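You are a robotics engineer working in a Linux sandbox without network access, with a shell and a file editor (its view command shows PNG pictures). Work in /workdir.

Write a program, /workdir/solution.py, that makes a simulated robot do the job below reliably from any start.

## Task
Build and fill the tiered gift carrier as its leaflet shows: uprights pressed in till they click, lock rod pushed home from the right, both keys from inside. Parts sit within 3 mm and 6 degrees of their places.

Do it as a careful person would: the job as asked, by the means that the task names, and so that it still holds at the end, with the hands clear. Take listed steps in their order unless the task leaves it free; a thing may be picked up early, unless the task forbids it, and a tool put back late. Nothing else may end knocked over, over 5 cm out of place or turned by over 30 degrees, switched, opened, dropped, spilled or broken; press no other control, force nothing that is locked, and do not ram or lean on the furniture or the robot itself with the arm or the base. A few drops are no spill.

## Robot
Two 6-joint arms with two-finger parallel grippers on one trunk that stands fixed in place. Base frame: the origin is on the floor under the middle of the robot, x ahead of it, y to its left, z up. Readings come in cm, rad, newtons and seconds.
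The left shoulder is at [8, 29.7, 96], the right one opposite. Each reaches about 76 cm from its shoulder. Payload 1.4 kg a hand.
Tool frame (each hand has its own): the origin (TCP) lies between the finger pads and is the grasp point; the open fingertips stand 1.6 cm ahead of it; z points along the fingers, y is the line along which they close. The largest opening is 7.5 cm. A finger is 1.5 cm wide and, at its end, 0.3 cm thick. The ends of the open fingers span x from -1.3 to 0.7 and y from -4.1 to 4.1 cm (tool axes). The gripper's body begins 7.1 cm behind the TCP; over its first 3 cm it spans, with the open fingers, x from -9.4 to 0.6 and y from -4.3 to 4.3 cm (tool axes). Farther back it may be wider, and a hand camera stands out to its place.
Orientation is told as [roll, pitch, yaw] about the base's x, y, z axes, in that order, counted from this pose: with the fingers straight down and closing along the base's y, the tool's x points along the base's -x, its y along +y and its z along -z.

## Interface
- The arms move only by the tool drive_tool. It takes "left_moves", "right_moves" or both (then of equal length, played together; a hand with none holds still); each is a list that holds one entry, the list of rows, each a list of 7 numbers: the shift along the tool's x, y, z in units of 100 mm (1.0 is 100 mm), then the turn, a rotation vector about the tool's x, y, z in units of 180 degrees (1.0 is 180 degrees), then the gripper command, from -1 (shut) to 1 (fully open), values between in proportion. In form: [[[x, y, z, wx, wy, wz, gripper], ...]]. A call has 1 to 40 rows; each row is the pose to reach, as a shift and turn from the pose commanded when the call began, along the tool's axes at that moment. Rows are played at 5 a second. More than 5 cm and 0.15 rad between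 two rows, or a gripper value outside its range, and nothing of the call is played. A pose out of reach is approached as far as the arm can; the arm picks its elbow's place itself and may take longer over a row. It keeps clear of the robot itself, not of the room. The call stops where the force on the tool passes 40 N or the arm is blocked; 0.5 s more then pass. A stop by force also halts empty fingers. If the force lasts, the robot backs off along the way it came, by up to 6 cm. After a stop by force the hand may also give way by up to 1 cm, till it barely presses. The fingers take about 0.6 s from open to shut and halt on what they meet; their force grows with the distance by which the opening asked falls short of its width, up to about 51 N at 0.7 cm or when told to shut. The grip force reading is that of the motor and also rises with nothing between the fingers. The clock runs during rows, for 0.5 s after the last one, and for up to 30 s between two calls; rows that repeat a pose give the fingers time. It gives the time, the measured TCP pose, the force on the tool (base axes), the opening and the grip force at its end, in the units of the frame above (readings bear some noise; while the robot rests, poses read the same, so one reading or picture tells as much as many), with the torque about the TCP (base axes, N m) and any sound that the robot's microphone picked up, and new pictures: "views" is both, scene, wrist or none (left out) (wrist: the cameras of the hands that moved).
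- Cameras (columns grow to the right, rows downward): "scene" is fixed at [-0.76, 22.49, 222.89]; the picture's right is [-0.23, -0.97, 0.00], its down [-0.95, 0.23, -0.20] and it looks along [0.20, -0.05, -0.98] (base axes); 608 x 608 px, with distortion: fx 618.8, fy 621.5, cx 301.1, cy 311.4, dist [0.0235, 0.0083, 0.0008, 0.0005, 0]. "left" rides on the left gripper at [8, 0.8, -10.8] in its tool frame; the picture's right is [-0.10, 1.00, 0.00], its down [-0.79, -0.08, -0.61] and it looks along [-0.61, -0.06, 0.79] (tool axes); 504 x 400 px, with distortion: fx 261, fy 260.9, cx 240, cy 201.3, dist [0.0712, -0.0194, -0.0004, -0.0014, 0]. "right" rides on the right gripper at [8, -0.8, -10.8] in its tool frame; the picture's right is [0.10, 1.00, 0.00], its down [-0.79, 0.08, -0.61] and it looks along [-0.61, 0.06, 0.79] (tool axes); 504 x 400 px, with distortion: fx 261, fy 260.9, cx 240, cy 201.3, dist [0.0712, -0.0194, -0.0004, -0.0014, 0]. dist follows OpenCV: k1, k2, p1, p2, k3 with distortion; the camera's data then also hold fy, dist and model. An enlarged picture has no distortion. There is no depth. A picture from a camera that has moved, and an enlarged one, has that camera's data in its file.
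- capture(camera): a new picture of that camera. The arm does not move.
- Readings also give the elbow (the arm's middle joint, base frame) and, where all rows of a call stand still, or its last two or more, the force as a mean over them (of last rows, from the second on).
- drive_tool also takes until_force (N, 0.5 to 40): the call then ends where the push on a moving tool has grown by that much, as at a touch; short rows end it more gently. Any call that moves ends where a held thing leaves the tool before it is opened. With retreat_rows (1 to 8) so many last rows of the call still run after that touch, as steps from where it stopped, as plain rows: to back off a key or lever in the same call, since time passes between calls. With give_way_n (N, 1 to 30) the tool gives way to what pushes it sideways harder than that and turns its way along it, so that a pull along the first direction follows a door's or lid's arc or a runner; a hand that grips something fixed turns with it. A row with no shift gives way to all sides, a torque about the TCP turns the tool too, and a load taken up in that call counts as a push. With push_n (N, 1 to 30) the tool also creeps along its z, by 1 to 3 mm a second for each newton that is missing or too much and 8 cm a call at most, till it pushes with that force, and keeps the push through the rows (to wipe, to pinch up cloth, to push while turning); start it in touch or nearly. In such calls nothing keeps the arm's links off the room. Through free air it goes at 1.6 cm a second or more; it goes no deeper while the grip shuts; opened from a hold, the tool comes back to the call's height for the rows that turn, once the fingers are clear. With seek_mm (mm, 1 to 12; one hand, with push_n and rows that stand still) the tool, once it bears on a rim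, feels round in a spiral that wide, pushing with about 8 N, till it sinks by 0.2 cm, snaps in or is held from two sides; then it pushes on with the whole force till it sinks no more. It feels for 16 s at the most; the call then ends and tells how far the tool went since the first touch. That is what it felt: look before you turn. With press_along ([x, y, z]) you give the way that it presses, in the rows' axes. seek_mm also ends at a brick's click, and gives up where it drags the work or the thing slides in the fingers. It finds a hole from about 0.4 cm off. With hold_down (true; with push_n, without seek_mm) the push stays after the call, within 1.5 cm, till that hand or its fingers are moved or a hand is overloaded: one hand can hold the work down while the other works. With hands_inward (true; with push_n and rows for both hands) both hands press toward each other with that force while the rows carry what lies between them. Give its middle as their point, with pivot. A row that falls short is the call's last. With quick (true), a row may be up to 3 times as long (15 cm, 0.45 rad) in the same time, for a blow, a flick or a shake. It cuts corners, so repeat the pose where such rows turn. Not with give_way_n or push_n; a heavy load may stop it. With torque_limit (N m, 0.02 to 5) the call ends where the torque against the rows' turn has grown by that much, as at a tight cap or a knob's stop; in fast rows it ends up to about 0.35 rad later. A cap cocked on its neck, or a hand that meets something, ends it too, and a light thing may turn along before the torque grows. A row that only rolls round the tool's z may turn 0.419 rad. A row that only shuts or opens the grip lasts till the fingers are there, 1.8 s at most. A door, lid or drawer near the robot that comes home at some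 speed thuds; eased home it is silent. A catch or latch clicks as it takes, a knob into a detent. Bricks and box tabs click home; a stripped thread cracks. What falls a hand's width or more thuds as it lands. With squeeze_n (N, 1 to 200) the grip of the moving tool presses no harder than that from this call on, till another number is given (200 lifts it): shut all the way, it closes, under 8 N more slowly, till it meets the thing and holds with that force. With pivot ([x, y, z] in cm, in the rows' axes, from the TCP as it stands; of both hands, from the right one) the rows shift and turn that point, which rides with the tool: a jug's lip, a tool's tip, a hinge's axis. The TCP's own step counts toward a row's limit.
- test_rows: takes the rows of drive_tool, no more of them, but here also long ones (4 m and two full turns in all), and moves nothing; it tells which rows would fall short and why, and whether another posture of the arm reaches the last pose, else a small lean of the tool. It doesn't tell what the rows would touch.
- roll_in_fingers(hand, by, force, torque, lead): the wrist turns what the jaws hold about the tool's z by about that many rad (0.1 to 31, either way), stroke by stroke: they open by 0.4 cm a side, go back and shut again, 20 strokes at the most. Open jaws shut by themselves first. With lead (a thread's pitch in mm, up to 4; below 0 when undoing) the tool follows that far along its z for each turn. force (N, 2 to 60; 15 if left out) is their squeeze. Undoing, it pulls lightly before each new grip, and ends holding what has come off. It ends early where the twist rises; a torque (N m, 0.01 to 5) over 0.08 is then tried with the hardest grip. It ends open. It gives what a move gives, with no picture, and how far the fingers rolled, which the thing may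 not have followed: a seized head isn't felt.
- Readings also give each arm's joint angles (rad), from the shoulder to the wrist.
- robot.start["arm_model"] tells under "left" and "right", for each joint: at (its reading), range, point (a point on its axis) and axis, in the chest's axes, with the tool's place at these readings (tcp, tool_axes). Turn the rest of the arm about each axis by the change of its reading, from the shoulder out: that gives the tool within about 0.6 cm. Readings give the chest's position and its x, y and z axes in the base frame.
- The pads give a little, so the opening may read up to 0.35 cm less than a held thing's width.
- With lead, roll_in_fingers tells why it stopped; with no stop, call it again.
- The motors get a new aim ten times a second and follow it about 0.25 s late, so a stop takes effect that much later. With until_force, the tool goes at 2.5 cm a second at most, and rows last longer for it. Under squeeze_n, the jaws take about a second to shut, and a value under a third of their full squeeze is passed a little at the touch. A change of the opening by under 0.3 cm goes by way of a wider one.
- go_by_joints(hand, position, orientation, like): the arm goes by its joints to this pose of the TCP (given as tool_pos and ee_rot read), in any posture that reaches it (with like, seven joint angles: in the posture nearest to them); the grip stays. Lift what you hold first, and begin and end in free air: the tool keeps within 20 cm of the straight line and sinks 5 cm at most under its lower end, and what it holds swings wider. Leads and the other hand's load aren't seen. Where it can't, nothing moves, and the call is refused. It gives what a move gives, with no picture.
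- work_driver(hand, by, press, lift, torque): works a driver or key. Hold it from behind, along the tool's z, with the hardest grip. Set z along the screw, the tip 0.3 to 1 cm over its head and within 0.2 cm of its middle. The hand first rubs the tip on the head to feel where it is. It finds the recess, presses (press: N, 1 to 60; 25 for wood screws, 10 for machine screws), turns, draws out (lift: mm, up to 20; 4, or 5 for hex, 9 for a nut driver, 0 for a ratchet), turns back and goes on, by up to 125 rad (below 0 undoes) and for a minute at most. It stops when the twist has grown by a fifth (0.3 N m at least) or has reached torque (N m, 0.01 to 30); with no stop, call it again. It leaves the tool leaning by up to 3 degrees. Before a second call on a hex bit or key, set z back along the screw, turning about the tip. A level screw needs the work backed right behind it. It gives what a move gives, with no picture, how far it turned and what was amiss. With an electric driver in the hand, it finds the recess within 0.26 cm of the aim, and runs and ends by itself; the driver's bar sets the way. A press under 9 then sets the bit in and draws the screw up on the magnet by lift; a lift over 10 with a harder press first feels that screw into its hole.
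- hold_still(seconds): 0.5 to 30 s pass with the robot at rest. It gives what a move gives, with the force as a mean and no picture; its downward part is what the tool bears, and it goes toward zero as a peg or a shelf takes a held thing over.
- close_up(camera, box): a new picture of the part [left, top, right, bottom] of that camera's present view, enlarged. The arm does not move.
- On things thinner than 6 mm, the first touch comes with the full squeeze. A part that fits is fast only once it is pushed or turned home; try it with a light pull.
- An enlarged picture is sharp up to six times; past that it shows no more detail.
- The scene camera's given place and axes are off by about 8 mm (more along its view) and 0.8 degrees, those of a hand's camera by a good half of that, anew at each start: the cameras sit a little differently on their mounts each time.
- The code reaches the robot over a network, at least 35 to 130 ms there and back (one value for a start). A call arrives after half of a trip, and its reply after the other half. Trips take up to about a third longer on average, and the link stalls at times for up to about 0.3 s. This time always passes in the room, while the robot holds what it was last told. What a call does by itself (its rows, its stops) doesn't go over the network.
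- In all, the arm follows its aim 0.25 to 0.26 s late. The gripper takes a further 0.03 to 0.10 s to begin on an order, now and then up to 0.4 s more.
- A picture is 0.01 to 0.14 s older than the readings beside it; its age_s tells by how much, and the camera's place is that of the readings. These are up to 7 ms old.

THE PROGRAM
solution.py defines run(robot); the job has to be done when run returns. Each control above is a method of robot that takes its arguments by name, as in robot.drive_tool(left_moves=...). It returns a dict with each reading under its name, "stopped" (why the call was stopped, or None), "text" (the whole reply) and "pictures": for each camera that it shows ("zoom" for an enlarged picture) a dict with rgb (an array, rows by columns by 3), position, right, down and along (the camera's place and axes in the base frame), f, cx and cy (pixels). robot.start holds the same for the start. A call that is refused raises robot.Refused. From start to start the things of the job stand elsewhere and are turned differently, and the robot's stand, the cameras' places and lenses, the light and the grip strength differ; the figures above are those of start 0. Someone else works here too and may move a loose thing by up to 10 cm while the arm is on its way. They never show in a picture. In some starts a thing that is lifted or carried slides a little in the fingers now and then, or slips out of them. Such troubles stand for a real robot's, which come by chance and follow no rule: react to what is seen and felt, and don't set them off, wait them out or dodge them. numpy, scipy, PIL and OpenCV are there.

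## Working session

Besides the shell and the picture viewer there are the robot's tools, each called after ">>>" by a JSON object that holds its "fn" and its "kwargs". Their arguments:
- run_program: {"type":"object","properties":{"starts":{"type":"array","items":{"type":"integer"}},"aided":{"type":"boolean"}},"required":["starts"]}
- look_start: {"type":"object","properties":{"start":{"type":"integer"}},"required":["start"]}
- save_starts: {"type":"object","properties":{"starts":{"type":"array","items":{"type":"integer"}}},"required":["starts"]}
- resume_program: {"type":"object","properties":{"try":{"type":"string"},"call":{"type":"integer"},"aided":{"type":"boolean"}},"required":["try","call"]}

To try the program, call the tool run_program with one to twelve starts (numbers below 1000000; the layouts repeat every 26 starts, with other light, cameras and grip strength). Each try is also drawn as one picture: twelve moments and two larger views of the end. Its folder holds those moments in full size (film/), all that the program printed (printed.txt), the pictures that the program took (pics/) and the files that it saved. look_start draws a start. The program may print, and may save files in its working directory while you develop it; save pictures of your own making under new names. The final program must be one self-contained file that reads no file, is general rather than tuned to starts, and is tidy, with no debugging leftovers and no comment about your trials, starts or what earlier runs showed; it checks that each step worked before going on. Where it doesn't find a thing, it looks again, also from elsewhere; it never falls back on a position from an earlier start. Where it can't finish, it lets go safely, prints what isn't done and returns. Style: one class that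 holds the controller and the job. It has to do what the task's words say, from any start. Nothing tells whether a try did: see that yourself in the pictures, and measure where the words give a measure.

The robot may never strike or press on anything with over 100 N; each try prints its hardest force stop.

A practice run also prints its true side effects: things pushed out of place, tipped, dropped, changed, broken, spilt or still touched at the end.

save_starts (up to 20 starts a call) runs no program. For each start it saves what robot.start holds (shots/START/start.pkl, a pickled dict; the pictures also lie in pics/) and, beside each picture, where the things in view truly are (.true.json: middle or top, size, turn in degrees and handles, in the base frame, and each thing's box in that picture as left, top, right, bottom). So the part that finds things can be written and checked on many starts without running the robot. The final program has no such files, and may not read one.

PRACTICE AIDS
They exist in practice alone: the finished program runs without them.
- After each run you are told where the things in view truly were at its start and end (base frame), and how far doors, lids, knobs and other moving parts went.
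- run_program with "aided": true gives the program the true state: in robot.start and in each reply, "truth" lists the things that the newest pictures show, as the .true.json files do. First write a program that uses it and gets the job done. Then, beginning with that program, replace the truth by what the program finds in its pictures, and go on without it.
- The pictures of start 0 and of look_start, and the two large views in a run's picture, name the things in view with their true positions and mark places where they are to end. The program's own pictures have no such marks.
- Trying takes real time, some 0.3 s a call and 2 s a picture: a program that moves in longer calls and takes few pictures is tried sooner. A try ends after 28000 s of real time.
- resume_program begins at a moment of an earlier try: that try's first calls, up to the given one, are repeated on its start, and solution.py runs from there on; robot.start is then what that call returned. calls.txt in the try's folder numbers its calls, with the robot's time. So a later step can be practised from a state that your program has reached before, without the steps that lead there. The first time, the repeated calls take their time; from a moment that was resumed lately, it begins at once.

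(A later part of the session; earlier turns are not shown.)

```bash
cd /workdir && cat src/g_motion.py src/e_arm.py
```

```text
    # ------------------------------------------------------------ moving

    def call(self, control, **arguments):
        try:
            return getattr(self.robot, control)(**arguments)
        except self.robot.Refused as refusal:
            raise Setback(f'the robot refused: {refusal}') from None

    def play(self, hand, aims, opening=None, **options):
        """Lead the hand's command through these poses."""
        hand.asked = hand.asked if opening is None else opening
        grip = float(np.clip(2 * hand.asked / 7.5 - 1, -1, 1))
        for start in range(0, len(aims), 20):
            moves = [inverse(hand.aim) @ within_reach(hand.arm, aim) for aim in aims[start:start + 20]]
            rows = [[*(move[:3, 3] / 10).tolist(), *(turn_of(move) / math.pi).tolist(), grip] for move in moves]
            reply = self.call('drive_tool', **{hand.name + '_moves': [rows]}, **options)
            self.note(reply)
            self.clicks += any(sound in str(reply.get('heard')) for sound in ('snap', 'click'))
            hand.aim = hand.aim @ pose(moves[-1][:3, 3], turn(turn_of(moves[-1])))
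            if reply['stopped'] or 'out of reach' in reply['text']:
                hand.aim = hand.reading
                raise Setback(reply['stopped'] or 'the arm does not reach')
            if 'leant on' in reply['text']:
                raise Setback('the arm touched something')

    def aim_at(self, hand, aim, step=2.0, **options):
        distance, angle = apart(hand.aim, aim)
        count = max(1, math.ceil(max(distance / step, angle / 0.1)))
        self.play(hand, [blend(hand.aim, aim, (k + 1) / count) for k in range(count)], **options)

    def glide(self, hand, tool, step=2.0, **options):
        """Go straight to a true pose of the tool; the command keeps its present lead over the reading."""
        self.aim_at(hand, self.reading_for(hand, tool) @ inverse(hand.reading) @ hand.aim, step, **options)
        self.check_lead(hand, 2.8)

    def check_lead(self, hand, most):
        """The arm must have followed its command; if not, the command comes back to it."""
        if apart(hand.aim, hand.reading)[0] > most:
            self.aim_at(hand, blend(hand.aim, hand.reading, 0.9))
            if apart(hand.aim, hand.reading)[0] > 0.7 * most:
                hand.aim = hand.reading
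            raise Setback('the arm is held back')

    def set_jaws(self, hand, opening, **options):
        self.play(hand, [hand.aim], opening, **options)

    def close_in(self, hand, tool, tolerance, point=(0, 0, 0), way=None, tries=4):
        """Correct till a point that rides with the tool is where this pose has it; along the way it matters less.

        False if something holds the hand back.
        """
        lead, force = hand.aim[:3, 3] - hand.reading[:3, 3], hand.force
        for _ in range(tries):
            error = apply(tool, point) - apply(self.pose_of(hand), point)
            if way is not None:
                error -= 0.7 * way * (error @ way)
            if np.linalg.norm(error) < tolerance and apart(tool, self.pose_of(hand))[1] < 0.12 * tolerance:
                break
            self.glide(hand, tool)
            if np.linalg.norm(hand.aim[:3, 3] - hand.reading[:3, 3] - lead) > 1.1 or np.linalg.norm(hand.force - force) > 9:
                return False
        return True

    def feel(self, hand, tool, way, press, reach):
        """Go on along the line through a pose till the command leads by `press`, or to `reach` beyond that pose."""
        for _ in range(12):
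            gone = (self.pose_of(hand)[:3, 3] - tool[:3, 3]) @ way
            if (hand.aim[:3, 3] - hand.reading[:3, 3]) @ way > press or gone > reach:
                break
            self.glide(hand, shifted(tool, way * (gone + 0.35)), 0.8)

    def obstacles(self, hand, leave=None):
        parts = [part for part in self.parts if part is not leave and part is not hand.load]
        return self.bodies(parts) + self.robot_bodies(self.other(hand)) + [self.trunk]

    def free_gaps(self, points):
        """How far points are above the table and short of the stands behind the parts."""
        gaps = points[:, 2] - self.height()
        if self.stands:
            limits = np.where(points[:, 1] > self.stands.split + 3, self.stands.left, self.stands.right)
            gaps = np.minimum(gaps, np.maximum(limits, self.stands.least) - points[:, 0])
        return gaps

    def path_gaps(self, hand, path, obstacles):
        """The clearance of the hand, its wrist and its load at each posture of a path."""
        held = [(hand.load.shape, inverse(self.pose_of(hand)) @ self.pose_of(hand.load))] if hand.load else []
        skin = skins(self.gripper(np.eye(4), max(hand.opening, hand.asked)) + held)
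        points = np.array([np.vstack([apply(chain(hand.arm, angles)[0], skin), skins(self.arm_bodies(hand, angles)[2:])])
                           for angles in path])
        crowd = points.reshape(-1, 3)
        return np.minimum(gap_to(crowd, obstacles), self.free_gaps(crowd)).reshape(len(path), -1).min(1)

    def detours(self, hand, start, goal):
        """Ways (lists of postures) to the goal: by raised postures, backed off the ends, and around the front."""
        random, ways = self.random, [[start, goal]]
        backs = [-chain(hand.arm, end)[0][:3, 2] for end in (start, goal)]
        for count in range(360):
            shares = np.sort(random.random(2) * 0.3 + (0, 0.7)) if count % 2 else random.random(1)
            vias = list(start + np.outer(shares, goal - start))
            first, last = (swerved(hand.arm, end, random.uniform(0, 14) * Z + random.uniform(0, 8) * back)
                           for end, back in zip((start, goal), backs))
            if count % 3 == 0:
                vias = [swerved(hand.arm, via, random.normal((-8, 0, 2), (6, 4, 3)))
                        for via in start + np.outer(random.uniform((0.2, 0.7), (0.7, 1)), goal - start)]
            else:
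                vias += (0.08 + count / 1200) * random.normal((0, -1.2, -0.2, 0.8, 0, 0), 0.7, (len(vias), 6))
            ways.append([start, *([first] * (count % 5 < 2)), *vias[:count % 7], *([last] * (count % 4 < 2)), goal])
        return ways

    def route(self, hand, goal):
        """Postures from here to the goal along a short way that keeps well clear of everything; a load stays low over the table."""
        start, obstacles = self.posture(hand), self.obstacles(hand)
        ends = np.minimum(self.path_gaps(hand, [start, goal], obstacles), CLEARANCE) - 0.25

        def lengths(way):
            return np.r_[0, np.cumsum(np.linalg.norm(np.diff(way, axis=0) * (50, 45, 35, 25, 20, 12), axis=1) + 1e-6)]

        def along(way, shares):
            return np.array([np.interp(shares * lengths(way)[-1], lengths(way), joint) for joint in np.transpose(way)]).T

        def effort(way):
            if not np.isfinite(way).all():
                return np.inf
            tools = np.array([chain(hand.arm, angles)[0] for angles in way])
            if joint_room(hand.arm, tools[1:-1]).min(initial=1) < 0.03:
                return np.inf
            tolls = np.ones(len(way))
            if hand.load:
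                beside = np.maximum(self.area[0] - tools[:, :2, 3], 0).max(1)
                tolls += ((tools[:, 2, 3] - self.height()) / 8) ** 2 + (beside / 2) ** 2
            return np.diff(lengths(way)) @ (tolls[:-1] + tolls[1:])

        def want(way, spacing):
            length = lengths(way)[-1]
            shares = np.linspace(0, 1, 2 + math.ceil(length / spacing))
            needed = np.minimum(np.minimum(ends[0] + 0.12 * length * shares, ends[1] + 0.12 * length * shares[::-1]), CLEARANCE)
            return ((needed - self.path_gaps(hand, along(way, shares), obstacles)) / np.maximum(needed, 0.3)).max()

        best, least = None, 0.6
        for cost, way in sorted(((effort(way), way) for way in self.detours(hand, start, goal)), key=lambda entry: entry[0]):
            if cost < np.inf and least > 0 and want(way, 9.0) < max(least - 0.03, 0) and (lack := want(way, 2.0)) < least:
                best, least = way, lack
        if best is None:
            raise Setback('the way is not free')
        for _ in range(150 if hand.load else 0):
            way, number = list(along(best, np.linspace(0, 1, 6)) if len(best) < 6 else best), self.random.integers(1, 5)
            smooth = (way[number - 1] + 2 * way[number] + way[number + 1]) / 4
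            way[number] = swerved(hand.arm, smooth, self.random.normal(-Z, 2.5))
            if effort(way) < effort(best) and want(way, 9.0) <= max(least, 0) and want(way, 2.0) <= max(least, 0):
                best = way
        shares = np.linspace(0, 1, 3 + math.ceil(lengths(best)[-1] / (2.4 if least <= 0 else 1.6)))[1:]
        return along(best, shares - 0.6 * np.sin(2 * math.pi * shares) / (2 * math.pi))

    def travel(self, hand, tool, opening=None):
        """Take the tool through free air to a true pose."""
        if opening is not None and abs(opening - hand.asked) > 0.2:
            self.set_jaws(hand, opening)
        reading = self.reading_for(hand, tool)
        if joint_room(hand.arm, np.array([tool, reading])).min() < 0:
            raise Setback('the arm does not reach')
        path = self.route(hand, joint_angles(hand.arm, tool))
        leads = np.linspace(np.nan_to_num(joint_angles(hand.arm, hand.aim) - self.posture(hand)),
                            joint_angles(hand.arm, reading) - path[-1], len(path))
        aims, last = [], hand.aim
        for aim in (chain(hand.arm, angles)[0] for angles in path + leads):
            distance, angle = apart(last, aim)
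            count = math.ceil(max(distance / 4.8, angle / 0.145, 0.1))
            aims += [blend(last, aim, (k + 1) / count) for k in range(count)]
            last = aim
        self.play(hand, aims)
        self.check_lead(hand, 2.4 if hand.load else 1.3)

    def park(self, hand):
        """Swing an arm out to the side, and as far back as it takes to leave the scene camera its view."""
        work = np.array(list(product(range(28, 60, 4), range(-32, 33, 4), (75, 88))), float)

        def cost(tool):
            bodies = self.gripper(tool, 5.0) + self.arm_bodies(hand, joint_angles(hand.arm, tool))
            return hidden(np.array(self.robot.start['pictures']['scene']['position']), work, bodies).mean() - tool[0, 3] / 300

        tool = min((flat(*hand.arm.points[0, :2], height, heading * DEG * hand.side) @ pose(X * reach, DOWN)
                    for heading, reach, height in ((90, 25, 100), (115, 25, 100), (130, 32, 96))), key=cost)
        if apart(self.pose_of(hand), tool)[0] > 4:
            self.travel(hand, tool)


# ---------------------------------------------------------------- the arm's geometry

JOINTS = [0, 1, 3, 4, 5, 6]
STIFFNESS = np.array([80, 80, 80, 11, 11, 11]) * 100.0
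SQUARE = np.array([0, 0, 1, 1, 1, 0]) * math.pi / 2
STRETCHED = 0.4  # the angle below which an elbow is too nearly straight
INWARD = 1.22  # how far a shoulder may swing inward before the elbow meets the trunk


def chain(arm, angles):
    """The tool's pose, the joints' axes and points on them."""
    motion, axes, points = np.eye(4), [], []
    for axis, point, change in zip(arm.axes, arm.points, angles - arm.at):
        axes.append(motion[:3, :3] @ axis)
        points.append(apply(motion, point))
        swing = turn(axis * change)
        motion = motion @ pose(point - swing @ point, swing)
    return motion @ arm.tool, np.array(axes), np.array(points)


def make_arm(model, chest):
    """The arm's model, restated for the square posture: upper arm up, forearm ahead, fingers down."""
    arm = Record(at=np.array(model['at'])[JOINTS], axes=np.array([unit(model['axis'][k]) for k in JOINTS]),
                 points=apply(chest, np.array(model['point'])[JOINTS]),
                 tool=chest @ pose(model['tcp'], Rotation.from_matrix(np.array(model['tool_axes']).T).as_matrix()))
    tool, axes, points = chain(arm, SQUARE)
    wrist = np.array([points[5, 0], points[5, 1], points[4, 2]])
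    limits = np.array(model['range'])[JOINTS]
    limits[0, 1] = min(limits[0, 1], INWARD)
    return Record(at=SQUARE, axes=axes, points=points, tool=tool, wrist=wrist, range=limits,
                  wrist_in_tool=apply(inverse(tool), wrist))


def joint_angles(arm, tools):
    """The joint angles for tool poses (..., 4, 4), elbow up; not a number where a pose is too far."""
    foot, shoulder, elbow, knuckle = arm.points[:4]
    wrist = tools[..., :3, :3] @ arm.wrist_in_tool + tools[..., :3, 3] - foot
    heading = np.arctan2(wrist[..., 1], wrist[..., 0])
    rows = tools[..., :3, :3] @ DOWN
    cos, sin = np.cos(heading)[..., None], np.sin(heading)[..., None]
    out, across = cos * rows[..., 0, :] + sin * rows[..., 1, :], cos * rows[..., 1, :] - sin * rows[..., 0, :]
    pitch, roll = np.arctan2(out[..., 2], rows[..., 2, 2]), -np.arcsin(np.clip(across[..., 2], -1, 1))
    spin = np.arctan2(across[..., 0], across[..., 1])
    drop = knuckle[2] - arm.wrist[2]
    ahead = np.hypot(wrist[..., 0], wrist[..., 1]) + drop * np.sin(pitch) - (shoulder[0] - foot[0])
    above = wrist[..., 2] + drop * np.cos(pitch) - (shoulder[2] - foot[2])
    upper, fore = np.linalg.norm(elbow - shoulder), np.linalg.norm(knuckle - elbow)
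    cosine = (ahead ** 2 + above ** 2 - upper ** 2 - fore ** 2) / (2 * upper * fore)
    bend = np.arccos(np.where(np.abs(cosine) < 1, cosine, np.nan))
    lean = np.arctan2(ahead, above) - np.arctan2(fore * np.sin(bend), upper + fore * cosine)
    bend = bend - math.atan2(knuckle[0] - elbow[0], knuckle[2] - elbow[2])
    signs = np.sign(arm.axes[range(6), (2, 1, 1, 1, 0, 2)])
    return SQUARE + signs * np.stack([heading, lean, bend, pitch - lean - bend, roll, spin], axis=-1)


def swerved(arm, angles, shift):
    """The posture in which the tool is shifted by so much."""
    return joint_angles(arm, shifted(chain(arm, angles)[0], shift))


def within_reach(arm, tool):
    """The pose, drawn in toward the shoulder as far as it takes to keep the elbow bent."""
    inward = 0.05 * unit(arm.points[1] - apply(tool, arm.wrist_in_tool))
    while not joint_angles(arm, tool)[2] > STRETCHED and inward @ (arm.points[1] - apply(tool, arm.wrist_in_tool)) > 1:
        tool = shifted(tool, inward)
    return tool


def joint_room(arm, tools):
    """How far the postures for the tool poses are from a joint limit, a stretched elbow or a locked wrist."""
    angles = joint_angles(arm, tools)
    room = np.minimum(angles - arm.range[:, 0], arm.range[:, 1] - angles).min(-1)
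    room = np.minimum(room, np.minimum((angles[..., 2] - STRETCHED) / 2, 1.25 - np.abs(angles[..., 4] - SQUARE[4])))
    return np.nan_to_num(room, nan=-1.0)


def cramp(room):
    """What it costs to work with so little room in the joints."""
    return 0.06 / np.maximum(room - 0.04, 0.01)


def error_twists(arm, angles):
    """How the true tool differs from its reading (6, 24), for errors of one standard deviation each.

    They are: the joints' zero points, their sag under weight, the arm's mounting, and what remains at the tool.
    """
    tool, axes, points = chain(arm, angles)
    joints = np.c_[np.cross(points, axes), axes].T * DEG
    levers = (np.cross(apply(tool, (-4, 0, -9)) - points, -Z) * axes).sum(1)
    return np.c_[joints * (1.0, 1.0, 1.0, 1.8, 1.8, 2.2), joints * levers * (0, 0.015, 0.02, 0.06, 0.06, 0.06),
                 freedom(pose(arm.points[0]), 0.12, 0.12), freedom(tool, 0.09, 0.18)]


def bends(arm, angles, point, force):
    """How far the joints' commands must lead them to press with a force (N) at a point."""
    _, axes, points = chain(arm, angles)
    return (np.cross(point - points, force) * axes).sum(1) / STIFFNESS


def tool_reading(reply, name):
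    rotation = Rotation.from_euler('xyz', reply[name + '_ee_rot']).as_matrix() @ DOWN
    return pose(reply[name + '_tool_pos'], rotation), np.array(reply[name + '_joint angles'])[JOINTS]
```

```bash
cd /workdir && cat tmp/v.py tmp/fa.py; ls runs | tail -12; for r in runs/038_*; do echo == $r; grep -E "^[a-z].*: " $r/log.txt | cut -c1-140; done
```

```text
# v.py out.jpg height run:n[r] ... : montage of overlays (r = raw picture)
exec(open('/workdir/dev/replay.py').read()); import sys
h=int(sys.argv[1]); ims=[]; tapes={}
for a in sys.argv[2:]:
    run,n=a.split(':')
    if n.endswith('r'):
        t=tapes.setdefault(run,None) or Tape(run); tapes[run]=t; im=(255*(t.pic(int(n[:-1]))['rgb'][...,::-1]/255.)**0.7).astype(np.uint8)
    else: im=cv2.imread('/workdir/runs/%s/v%04d.jpg'%(run,int(n)))
    ims.append(cv2.resize(im,(int(im.shape[1]*h/im.shape[0]),h),interpolation=cv2.INTER_CUBIC))
rows=[np.hstack(ims[k:k+3]) for k in range(0,len(ims),3)]; W=max(r.shape[1] for r in rows)
cv2.imwrite('/workdir/tmp/a.jpg',np.vstack([np.pad(r,((0,0),(0,W-r.shape[1]),(0,0))) for r in rows]))
import glob,re
n=0
for f in sorted(glob.glob('runs/03[0-7]*/log.txt')+glob.glob('runs/02[89]*/log.txt')):
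    L=open(f).read().split('\n'); state=0
    for i,l in enumerate(L):
        if '>reach_for' in l: state=1; target=l.split()[-1]
        elif state==1 and ' see ' in l and 'f26' in l:
            state=0; n+=1
            cands=[l]+[m for m in L[i+1:i+4] if m.split()[:1]==l.split()[:1] and 'f26' in m and 'RETH' not in m]
            use=cands[-1] if any('RETHOUGHT' in m and m.split()[0]==l.split()[0] for m in L[i+1:i+5]) else l
            bad=[(a,float(b),int(c)) for a,b,c in re.findall(r'(\w+):([\d.]+)/(\d+)',use) if float(b)<0.6 and int(c)>15]
            if bad: print(f.split('/')[1],l.split()[0],target,bad,'MOVED' if any('it has been moved' in m for m in L[i:i+14]) else '')
print(n)
037_start43
037_start45
037_start47
037_start48
038_start46
038_start65
038_start66
038_start67
038_start68
038_start71
038_start73
038_start74
== runs/038_start46
trouble: stopped in row 15 (right hand): the held thing left the tool; the commanded pose is now the measured one
== runs/038_start65
left upright: something has been moved
right tea finger: something has been moved
== runs/038_start66
== runs/038_start67
left key: the arm does not reach
== runs/038_start68
right tea finger: stopped in row 4 (right hand): the held thing left the tool; the commanded pose is now the measured one
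right tea finger: stopped in row 4 (left hand): the held thing left the tool; the commanded pose is now the measured one
middle tea finger: it does not sit in its place
middle tea finger: it does not sit in its place
middle tea finger: it does not sit in its place
left key: stopped in row 13 (right hand): the held thing left the tool; the commanded pose is now the measured one
== runs/038_start71
right tea finger: the arm does not reach
right tea finger: the way is not free
right tea finger: the way is not free
right tea finger: the way is not free
right tea finger: the arm does not reach
right tea finger: the arm does not reach
right tea finger: the arm does not reach
right tea finger: the arm does not reach
== runs/038_start73
bringing the bar forward: something has been moved
right upright: stopped in row 15 (right hand): the held thing left the tool; the commanded pose is now the measured one
round-welled tray: something has been moved
round-welled tray: something has been moved
round-welled tray: the jaws have not closed on it as they should
front left tin: stopped in row 10 (left hand): the held thing left the tool; the commanded pose is now the measured one
right tea finger: stopped in row 11 (right hand): the held thing left the tool; the commanded pose is now the measured one
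== runs/038_start74
right upright: it has slipped from the jaws
handle bar: stopped in row 13 (right hand): the held thing left the tool; the commanded pose is now the measured one
```

```bash
cd /workdir && cat dev/addon.py; cat src/b_shapes.py | sed -n 60,121p
```

```text
# development add-on: logging, overlays, checkpoints (never part of the final program)
import glob,pickle,time,os,sys,traceback,json
np.set_printoptions(precision=2,suppress=True,linewidth=190)
_lib=open('/workdir/dev/lib.py').read().split('\n',2)[2]; exec(_lib); np.set_printoptions(precision=2,suppress=True,linewidth=190)
LOG=open('log.txt','a',buffering=1); T0=time.time()
RAW=open('raw.pkl','ab')
_print=print
def log(*a): _print(*a,file=LOG)
class Spy:
    def __init__(s,robot,n=0): s.r=robot; s.n=n; s.start=robot.start; s.Refused=robot.Refused; s.last=s.arm=robot.start; s.time=robot.start['time']
    def __getattr__(s,name):
        f=getattr(s.r,name)
        def call(**kw):
            s.n+=1; s.last=f(**kw); s.time=s.last.get('time',s.time)
            if 'left_tool_pos' in s.last: s.arm=s.last
            pickle.dump(dict(n=s.n,name=name,kw=kw,r={k:v for k,v in s.last.items() if k!='pictures'},cams={k:camera_frame(p) for k,p in (s.last.get('pictures') or {}).items()}),RAW); RAW.flush()
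            return s.last
        return call
def f3(v): return '['+' '.join('%.2f'%x for x in np.ravel(v))+']'
def rel(F): return f3(F[:3,3])+f3(turn_of(F)/DEG)
class Dev(CarrierBuilder):
    depth=0
    def say(s,*a): log('%4d %6.1f %4.0f '%(s.robot.n,s.robot.time,time.time()-T0)+'  '*s.depth+' '.join(map(str,a)))
    def play(s,hand,aims,opening=None,**o):
        r0=hand.reading; a0=hand.aim
        try: CarrierBuilder.play(s,hand,aims,opening,**o)
        finally: s.report(hand,aims,o,r0,a0)
    def report(s,hand,aims,o,r0,a0):
        R=s.robot.arm
        pickle.dump(dict(n=s.robot.n,name='aim',hand=hand.name,aim=hand.aim,a0=a0,r0=r0,reading=hand.reading,q=hand.angles,load=hand.load and hand.load.name,rows=len(aims)),RAW)
        extra=[l for l in R['text'].split('\n') if not l.startswith(('time','left','right','chest'))]
        s.say('mv',hand.name[0],len(aims),'cmd',f3(aims[-1][:3,3]-a0[:3,3]),'got',f3(hand.reading[:3,3]-r0[:3,3]),'lead',f3(hand.aim[:3,3]-hand.reading[:3,3]),'F',np.round(R[hand.name+'_contact_force'],1),'op %.2f/%.2f'%(hand.opening,hand.asked),','.join(o),' | '.join(extra)[:170],s.off(hand))
    def off(s,hand):
        a=getattr(s,'adv',None)
        if not a: return ''
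        tool,point=a; B=s.pose_of(s.base)[:3,:3].T
        return 'nose'+f3(B@(apply(s.pose_of(hand),point)-apply(tool,point)))+f3(B@turn_of(s.pose_of(hand)[:3,:3]@tool[:3,:3].T)/DEG)
    def see(s,view,nodes,*a,**k):
        if not nodes: return
        t=time.time(); before=[inverse(s.pose_of(view.camera))@s.pose_of(n) for n in nodes]
        CarrierBuilder.see(s,view,nodes,*a,**k)
        txt=' '.join('%s:%.2f/%d(%.1f)'%(getattr(n,'name','jaw'),n.match,n.amount,10*np.linalg.norm(apply(b,n.shape.middle)-apply(inverse(view.frame)@s.pose_of(n),n.shape.middle))) for n,b in zip(nodes,before) if n.amount)
        s.say('see',view.camera.name,'f%d'%view.f,'%.1fs'%(time.time()-t),txt)
        known=[p for p in s.parts if p.known and not any(p is n for n in nodes)]
        im=draw(view,s.bodies(list(nodes)+known),[b for h in s.hands for b in s.robot_bodies(h)] if hasattr(nodes[0],'name') else [])
        cv2.putText(im,'%d %s'%(s.robot.n,view.camera.name),(4,16),0,0.55,(0,255,255),2)
        cv2.imwrite('v%04d.jpg'%view.n,im)
    def picture(s,camera,points=None):
        before=[h.reading for h in s.hands]; view=CarrierBuilder.picture(s,camera,points); view.n=s.robot.n
        if camera.parent:
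            d=apart(camera.parent.reading@camera.local,camera_frame(s.robot.last['pictures']['zoom']))
            if d[0]>0.35: s.say('DRIFT %.2f %.2f'%(d[0],d[1]/DEG))
        if s.robot.last.get('truth'): s.truth=[t for t in getattr(s,'truth',[]) if t['name'] not in [u['name'] for u in s.robot.last['truth']]]+s.robot.last['truth']
        return view
    def reconsider(s,view,prior,w,good,f):
        r=CarrierBuilder.reconsider(s,view,prior,w,good,f)
        if r is not prior: s.say('RETHOUGHT','arm' if good<0.75 else w[0].name)
        return r
    def pin(s,hand,p,d,miss):
        s.say('PIN %.2f'%miss); CarrierBuilder.pin(s,hand,p,d,miss)
    def save(s,tag):
        s.note(s.robot.hold_still(seconds=0.5))
        robot=s.robot; s.robot=None; reply=getattr(s,'reply',None); s.reply=None
        pickle.dump(dict(d=s.__dict__,n=robot.n,start={k:v for k,v in robot.start.items()}),open('ck_%04d_%s.pkl'%(robot.n,tag),'wb')); s.robot=robot; s.reply=reply
        open('/workdir/dev/index.txt','a').write(json.dumps([robot.time,robot.arm['left_tool_pos'],robot.arm['right_tool_pos'],os.path.abspath('ck_%04d_%s.pkl'%(robot.n,tag))])+'\n')
def wrap(name):
    def method(s,*a,**k):
        args=[getattr(x,'name',None) or (getattr(x,'part',None) and x.part.name) or (f3(x[:3,3]) if getattr(x,'shape',0)==(4,4) else '') for x in a]
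        s.say('>'+name,*args); s.depth+=1
        if name=='advance': s.adv=(a[1],a[3] if len(a)>3 else (0,0,0))
        try: r=getattr(CarrierBuilder,name)(s,*a,**k)
        except Setback as e: s.say('SETBACK',e); raise
        finally:
            s.depth-=1
            if name=='advance': s.adv=None
        if name in('choose','foresight'): s.say('plan',r and (r.hand.name,'cost %.2f'%r.cost,'' if r.path else 'staged','w',r.grip.width,'z',f3(r.pick[:3,2])))
        elif r is not None and name not in QUIET: s.say('<'+name,r if not isinstance(r,float) else '%.2f'%r)
        if name in AFTER: AFTER[name](s,*a)
        return r
    setattr(Dev,name,method)
def after_line(s,hand,step,place,*a):
    part=hand.load; s.say('off',rel(inverse(place)@inverse(s.site(step))@s.pose_of(part)),'held',rel(inverse(s.pose_of(hand))@s.pose_of(part)))
def after_watch(s,hand,*a):
    part=hand.load; T=getattr(s,'truth',[]); b=[t for t in T if t['name']=='carrier base']; s.tb=b[0] if b else getattr(s,'tb',None)
    m=apply(s.pose_of(part),part.shape.middle); L=[np.array(t['centre']) for t in T if (from_truth(t) or [0])[0]==part.name]
    if not L or not s.tb: return
    B=s.pose_of(s.base); t=min(L,key=lambda l:np.linalg.norm(l-m)); e=(m-B[:3,3])-(t-np.r_[s.tb['centre'][:2],74])
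    J=s.rates_of(part)-s.rates_of(s.base); J=B[:3,:3].T@(J[:3]+np.cross(J[3:].T,m).T)
    s.say('ERR',part.name,f3(e@B[:3,:3]),'sd',f3(np.sqrt(np.diag(J@s.doubt@J.T))),'world',f3(m-t))
def after_do(s,step):
    s.say('DONE',step.name,getattr(s,'mis','[]'))
def misfit(s,step):
    o,t,a=CarrierBuilder.misfit(s,step); s.mis=f3(o)+'rise %.2f yaw %.1f'%(t,a/DEG); s.say('misfit',s.mis); return o,t,a
Dev.misfit=misfit
def guesses(s,part,view):
    r=CarrierBuilder.guesses(s,part,view); s.say('GUESS',part.name,view.camera.name,f3([g[0] for g in r])); return r
Dev.guesses=guesses
def print(*a): log(*a)
AFTER=dict(line_up=after_line,do=after_do,watch=after_watch); QUIET=('travel','park')
exec(open('/workdir/dev/conf.py').read())
for _n in WRAP:
    if hasattr(CarrierBuilder,_n): wrap(_n)
def run(robot):
    st=robot.start
    if st['time']>0:
        rows=[json.loads(l) for l in open('/workdir/dev/index.txt')]
        path=[r[3] for r in rows if abs(r[0]-st['time'])<0.3 and np.abs(np.r_[r[1],r[2]]-np.r_[st['left_tool_pos'],st['right_tool_pos']]).max()<0.08][-1]
        ck=pickle.load(open(path,'rb')); c=Dev.__new__(Dev); c.__dict__=ck['d']; c.robot=Spy(robot,ck['n']); c.robot.start=ck['start']; c.depth=0
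        refresh(c); c.note(st); log('resumed',path)
    else:
        c=Dev(Spy(robot)); c.done=-1
    try: main(c)
    except Exception: traceback.print_exc(file=LOG); _print(traceback.format_exc()[-150:])
def refresh(c):
    c.kinds,old,c.steps=all_kinds(),c.steps,leaflet()
    for p in c.parts: p.kind=c.kinds[p.name]; p.shape=p.kind.shape
    for k,(a,b) in enumerate(zip(c.steps,old)):
        if hasattr(b,'part'): a.part,a.seat,a.done=b.part,b.seat,b.done
        elif k<c.done:
            a.part=min((p for p in c.parts if p.name==a.kind),key=lambda p:apart(c.pose_of(p),c.pose_of(c.base)@a.place)[0]); a.done=True
            a.seat=min((a.place@t for t in a.part.kind.twins),key=lambda F:apart(c.pose_of(c.base)@F,c.pose_of(a.part))[1])
            c.attach(a.part,c.base,c.pose_of(c.base)@a.seat,0.05,0.3)
    c.__dict__.setdefault('surveyed',True)
    for p in c.parts: p.__dict__.setdefault('tumbled',False)
    f=CarrierBuilder(c.robot); c.links,c.palm,c.jaws,c.trunk=f.links,f.palm,f.jaws,f.trunk
    for k,v in f.__dict__.items(): c.__dict__.setdefault(k,v)
    for a,b in zip(c.hands+c.parts,f.hands+f.parts):
        for k,v in b.__dict__.items(): a.__dict__.setdefault(k,v)

def drum(start, end, radius):
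    axis = unit(np.subtract(end, start))
    return np.vstack([ring(start, axis, radius, 10), ring(end, axis, radius, 10)])


def skin_of(solid, spacing):
    """Points spread over the surface of a convex solid."""
    points = []
    for a, b, c in solid[ConvexHull(solid).simplices]:
        count = math.ceil(3 * max(np.linalg.norm(side) for side in (a - b, b - c, c - a)) / spacing)
        u, v = (grid.ravel() for grid in np.meshgrid(*[np.linspace(0, 1, count + 1)] * 2))
        points.append((a + u[:, None] * (b - a) + v[:, None] * (c - a))[u + v <= 1.001])
    points = np.vstack(points)
    points = points[np.argsort(-np.linalg.norm(points - solid.mean(0), axis=1))]
    return points[np.unique(np.round(points / spacing), axis=0, return_index=True)[1]]


def gap_to(points, bodies, limit=2.5):
    """For each point, a lower bound of its distance to the bodies (shape, pose), up to the limit."""
    gaps = np.full(len(points), limit)
    for shape, frame in bodies:
        offsets = points - apply(frame, shape.middle)
        near = np.flatnonzero(np.einsum('ij,ij->i', offsets, offsets) < (shape.radius + limit) ** 2)
        if len(near):
            local = apply(inverse(frame), points[near]).T
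            for planes in shape.solids:
                gaps[near] = np.minimum(gaps[near], (planes[:, :3] @ local + planes[:, 3:]).max(0))
    return gaps


def skins(bodies):
    return np.vstack([apply(frame, shape.skin) for shape, frame in bodies] + [np.zeros((0, 3))])


def gap_between(movers, bodies):
    """The clearance between two sets of bodies."""
    points, others = skins(movers), skins(bodies)
    others = others[((others > points.min(0) - 1) & (others < points.max(0) + 1)).all(1)]
    return min(gap_to(points, bodies).min(), gap_to(others, movers).min(initial=9))


def make_shape(solids, edges, spacing=0.35, grain=1.0, clarity=1.0, label=None):
    """Solids (corner lists) hide things and are kept clear of; edges are cut into sample points.

    `clarity` is the share of the edges that a picture can be expected to show; `label` is a corner of the print on its top.
    """
    rows = []
    for start, end, first, second, sharp in edges:
        length = np.linalg.norm(end - start)
        count = max(1, round(length / spacing + 0.013))
        step = (end - start) / count
        rows += [np.r_[start + step * (k + 0.5), step, first, second, sharp] for k in range(count)]
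    rows = np.array(rows).reshape(-1, 13)
    hull = np.vstack(solids)
    middle = (hull.min(0) + hull.max(0)) / 2
    if label:
        label = np.array(list(product(np.linspace(-1, 1, 12), np.linspace(-1, 1, 24), [1]))) * label
    return Record(solids=[planes_of(solid) for solid in solids], pieces=solids, hull=hull, middle=middle,
                  skin=np.vstack([skin_of(solid, grain) for solid in solids]) if grain else hull,
                  radius=np.linalg.norm(hull - middle, axis=1).max(), points=rows[:, :3], steps=rows[:, 3:6],
                  normals=(rows[:, 6:9], rows[:, 9:12]), sharp=rows[:, 12] > 0, clarity=clarity, label=label)
```

```bash
cd /workdir && for r in 65 73; do echo == $r; grep -n -B7 "SETBACK something has been moved" runs/038_start$r/log.txt | grep -E "see|SETB|RETH|reach_for" | grep -v "^--" | cut -c1-330 | uniq; done | head -50; grep -n "def wrist_shape" -A14 src/c_parts.py;  grep -n "def palm_shape" -A14 src/c_parts.py
```

```text
== 65
1436-  44  156.0  215         see right f266 0.8s base:0.91/252(5.1) upright:0.97/159(5.3) slotted:0.99/244(5.0)
1437-  44  156.0  215         see scene f2535 0.2s base:0.95/596(0.2) upright:0.95/191(0.3) upright:0.98/226(0.4) round:0.99/44(0.4) slotted:0.99/493(0.2) finger:0.81/72(0.2) rod:1.00/64(0.1) key:0.89/16(0.1) key:0.93/43(0.3)
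1438-  44  156.0  220         see scene f2535 0.2s rod:1.00/60(0.0)
1439:  44  156.0  220         SETBACK something has been moved
1440:  44  156.0  220       SETBACK something has been moved
1441:  44  156.0  220     SETBACK something has been moved
2146- 455  844.2 1151         see right f266 0.3s finger:0.86/73(3.3) finger:0.88/134(2.6) rod:1.00/76(3.8)
2147- 455  844.2 1151         see scene f2823 0.3s upright:0.87/101(0.0) slotted:0.99/6(0.0) finger:0.93/113(0.7) finger:0.95/120(0.0) rod:0.15/32(0.0) key:0.91/52(0.0) key:0.91/48(0.0)
2148- 455  844.2 1157         see right f266 0.1s rod:1.00/64(7.7)
2149: 455  844.2 1157         SETBACK something has been moved
2150: 455  844.2 1157       SETBACK something has been moved
2151: 455  844.2 1157     SETBACK something has been moved
== 73
1001-  44  154.1  197     see left f266 0.9s base:0.97/116(1.2) round:0.92/107(1.2) lid:0.90/289(1.3) bar:0.71/213(1.6)
1002-  44  154.1  198     see scene f2086 0.9s base:0.97/541(0.1) upright:0.99/60(0.2) upright:0.92/96(0.2) round:0.96/221(0.1) slotted:0.10/109(0.1) lid:0.99/321(0.2) rod:1.00/81(0.2) bar:0.99/155(0.6)
1003:  44  154.1  207     SETBACK something has been moved
1004:  44  154.1  207   SETBACK something has been moved
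1283- 217  520.9  625         see left f266 2.0s base:0.86/141(2.6) upright:0.94/29(2.3) round:0.92/403(1.8) tin:0.91/121(1.1) slotted:1.00/17(4.1) finger:0.86/21(4.5) finger:0.79/10(4.9) lid:0.96/67(2.4) rod:1.00/20(4.3)
1284- 217  520.9  626         see scene f1980 0.8s base:0.93/352(0.1) upright:0.87/74(0.1) round:0.94/246(0.4) tin:0.06/6(0.0) tin:0.99/112(0.1) tin:0.07/25(0.0) lid:0.99/418(0.0) bar:0.97/284(0.2)
1285: 217  520.9  630         SETBACK something has been moved
1286: 217  520.9  630       SETBACK something has been moved
1287: 217  520.9  630     SETBACK something has been moved
1545- 229  547.9  667       >reach_for round
1550- 234  559.0  676         see left f266 1.9s base:0.84/139(2.1) upright:0.98/29(1.7) round:0.93/411(1.4) tin:0.91/121(1.1) slotted:1.00/16(3.1) finger:0.81/20(3.4) finger:0.91/10(3.6) lid:0.92/71(1.8) rod:1.00/21(3.3)
1551- 234  559.0  677         see scene f1980 0.8s base:0.91/353(0.0) upright:0.86/74(0.0) round:0.93/247(0.1) tin:0.03/8(0.0) tin:0.98/112(0.0) tin:0.07/22(0.0) lid:0.99/419(0.0) bar:0.97/283(0.1)
1552: 234  559.0  680         SETBACK something has been moved
1553: 234  559.0  680       SETBACK something has been moved
1554: 234  559.0  680     SETBACK something has been moved
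120:def wrist_shape():
121-    """The origin is where the last two axes meet; z points to the knuckle and x to the motor that stands out ahead."""
122-    knuckle, motor = drum((0, -3.6, 7.4), (0, 3.6, 7.4), 3.4), drum((3.5, 0, 0), (9.4, 0, 0), 3.3)
123-    bracket = np.vstack([corners((0, -2.6, 5), (3.5, 2.6, 9.5)), corners((3.5, -2.6, 0), (8.5, 2.6, 3))])
124-    return make_shape([knuckle, motor, bracket, corners((-3.4, -3.6, -3.6), (3.5, 3.6, 3.6))], [], grain=2.0)
125-
126-
127-def trunk_shape():
128-    """The space between the shoulders, and the plate that they stand on."""
129-    return make_shape([corners((-30, -38, 0), (15, 38, 125)), corners((-30, -45.5, 0), (16.5, 45.5, 90))], [], grain=0)
130-
131-
132-def block(low, high, grain=3.0):
133-    return make_shape([corners(low, high)], [], grain=grain)
134-
114:def palm_shape():
115-    camera = apply(pose((8.8, 0, -12.55), turn(-Y * 37.6 * DEG)), corners((-1.3, -2.1, -1.3), (1.3, 2.1, 1.3)))
116-    return make_shape([corners((-9.4, -4.4, -8.8), (0.7, 4.4, -6.1)), corners((-9.3, -2.9, -14.7), (-1.5, 2.9, -8.8)),
117-                       corners((-1.5, -0.9, -13.3), (8, 0.9, -12.3)), camera], [], grain=1.6)
118-
119-
120-def wrist_shape():
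121-    """The origin is where the last two axes meet; z points to the knuckle and x to the motor that stands out ahead."""
122-    knuckle, motor = drum((0, -3.6, 7.4), (0, 3.6, 7.4), 3.4), drum((3.5, 0, 0), (9.4, 0, 0), 3.3)
123-    bracket = np.vstack([corners((0, -2.6, 5), (3.5, 2.6, 9.5)), corners((3.5, -2.6, 0), (8.5, 2.6, 3))])
124-    return make_shape([knuckle, motor, bracket, corners((-3.4, -3.6, -3.6), (3.5, 3.6, 3.6))], [], grain=2.0)
125-
126-
127-def trunk_shape():
128-    """The space between the shoulders, and the plate that they stand on."""
```

```bash
cd /workdir && python3 tmp/v.py 520 038_start73:217 038_start73:234 && cat src/d_fit.py | sed -n 1,110p
```

```text
# ---------------------------------------------------------------- fitting shapes to pictures

BINS = 8


def camera_frame(picture):
    axes = np.array([picture['right'], picture['down'], picture['along']], float).T
    return pose(picture['position'], Rotation.from_matrix(axes).as_matrix())


def lens_of(picture):
    return Record(f=picture['f'], centre=np.array([picture['cx'], picture['cy']]),
                  size=np.array(np.shape(picture['rgb'])[1::-1]))


def make_view(picture, frame):
    """A picture with its camera and its colour gradients."""
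    rgb = np.asarray(picture['rgb'])
    tone = cv2.GaussianBlur(np.log(rgb.astype(np.float32) + 25), (0, 0), 0.9)
    return Record(rgb=rgb, tone=tone, frame=frame, maps={}, **vars(lens_of(picture)),
                  slopes=[cv2.Sobel(tone, cv2.CV_32F, dx, 1 - dx, scale=1 / 8) for dx in (1, 0)])


def project(view, points):
    local = apply(inverse(view.frame), points)
    return view.f * local[..., :2] / np.maximum(local[..., 2:], 0.5) + view.centre, local[..., 2]


def in_picture(view, points, margin=3):
    pixels, depth = project(view, points)
    return (depth > 3) & (pixels > margin).all(-1) & (pixels < view.size - 1 - margin).all(-1)


def pixel_rates(view, points):
    """How the points' pixels move (n, 2, 6) under a twist."""
    local = apply(inverse(view.frame), points)
    axes = view.frame[:3, :3].T
    shift = view.f / local[:, 2, None, None] * (axes[:2] - (local[:, :2] / local[:, 2:])[..., None] * axes[2])
    return np.concatenate([shift, np.cross(points[:, None], shift)], axis=2)


def hidden(eye, points, bodies):
    """Which points lie behind one of the bodies (shape, pose), seen from the eye; its own housing aside."""
    result = np.zeros(len(points), bool)
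    for shape, frame in bodies:
        back = inverse(frame)
        start = apply(back, eye)
        rays = apply(back, points) - start
        reach = np.clip(rays @ (shape.middle - start) / (rays * rays).sum(1), 0, 1)
        near = np.flatnonzero(np.linalg.norm(start + reach[:, None] * rays - shape.middle, axis=1) < shape.radius)
        for planes in shape.solids if len(near) else ():
            heights = planes[:, :3] @ start + planes[:, 3] + 0.02
            if heights.max() > 2.5:
                rates = rays[near] @ planes[:, :3].T + 1e-9
                cuts = -heights / rates
                enters, leaves = np.where(rates < 0, cuts, 0).max(1), np.where(rates > 0, cuts, 1).min(1)
                result[near] |= np.maximum(enters, 0) < np.minimum(leaves, 1)
    return result


def visible_edges(view, bodies, others, margin=3):
    """Samples of the bodies' edges that the view shows, each weighted by its length in the picture."""
    eye, found = view.frame[:3, 3], [np.zeros((0, 7))]
    for number, (shape, frame) in enumerate(bodies):
        sight = apply(inverse(frame), eye) - shape.points
        sight /= np.linalg.norm(sight, axis=1)[:, None]
        first, second = ((normal * sight).sum(1) for normal in shape.normals)
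        shown = np.where(shape.sharp, np.maximum(first, second) > 0.12, first * second < 0)
        shown &= np.abs((shape.steps * sight).sum(1)) < 0.997 * np.linalg.norm(shape.steps, axis=1)
        found.append(np.c_[apply(frame, shape.points[shown]), shape.steps[shown] @ frame[:3, :3].T,
                           np.full(shown.sum(), number)])
    found = np.vstack(found)
    found = found[in_picture(view, found[:, :3], margin)]
    found = found[~hidden(eye, found[:, :3], list(bodies) + list(others))]
    rates = pixel_rates(view, found[:, :3])
    along = (rates[..., :3] @ found[:, 3:6, None])[..., 0]
    lengths = np.linalg.norm(along, axis=1)
    return Record(points=found[:, :3], pixels=project(view, found[:, :3])[0], rates=rates, owner=found[:, 6].astype(int),
                  normals=along[:, ::-1] * (-1, 1) / lengths[:, None], weight=np.minimum(lengths / 4, 1))


def edge_maps(view, blur):
    """Per direction, how much edge lies within about `blur` pixels of each place."""
    if 'sharp' not in view.maps:
        gx, gy = view.slopes
        xx, xy, yy = (cv2.GaussianBlur(cv2.transform(a * b, np.ones((1, 3), np.float32)), (0, 0), 0.8)
                      for a, b in ((gx, gx), (gx, gy), (gy, gy)))
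        view.maps['sharp'] = []
        for angle in np.arange(BINS) * math.pi / BINS:
            c, s = math.cos(angle), math.sin(angle)
            across = np.sqrt(np.maximum(c * c * xx + 2 * c * s * xy + s * s * yy, 0))
            along = np.sqrt(np.maximum(xx + yy - across * across, 0))
            excess = np.maximum(across - 2 * along, 0) ** 2
            view.maps['sharp'].append(excess / (excess + 0.04 ** 2))
    if blur not in view.maps:
        step = max(1, blur // 2)
        maps = []
        for sharp in view.maps['sharp']:
            small = cv2.resize(sharp, None, fx=1 / step, fy=1 / step, interpolation=cv2.INTER_AREA)
            near, around = (cv2.GaussianBlur(small, (0, 0), size / step) for size in (blur, 2 * blur + 3))
            maps.append(np.pad((near - 0.7 * around) * math.hypot(1, blur / 1.5), 1))
        view.maps[blur] = np.array(maps), step
    return view.maps[blur]


def edge_steps(view, edges, reach):
    """For each sample, the distance along its normal to the likeliest edge, and that edge's strength."""
    offsets = np.arange(-math.ceil(2 * reach) - 1, math.ceil(2 * reach) + 1.1, 0.5)
```

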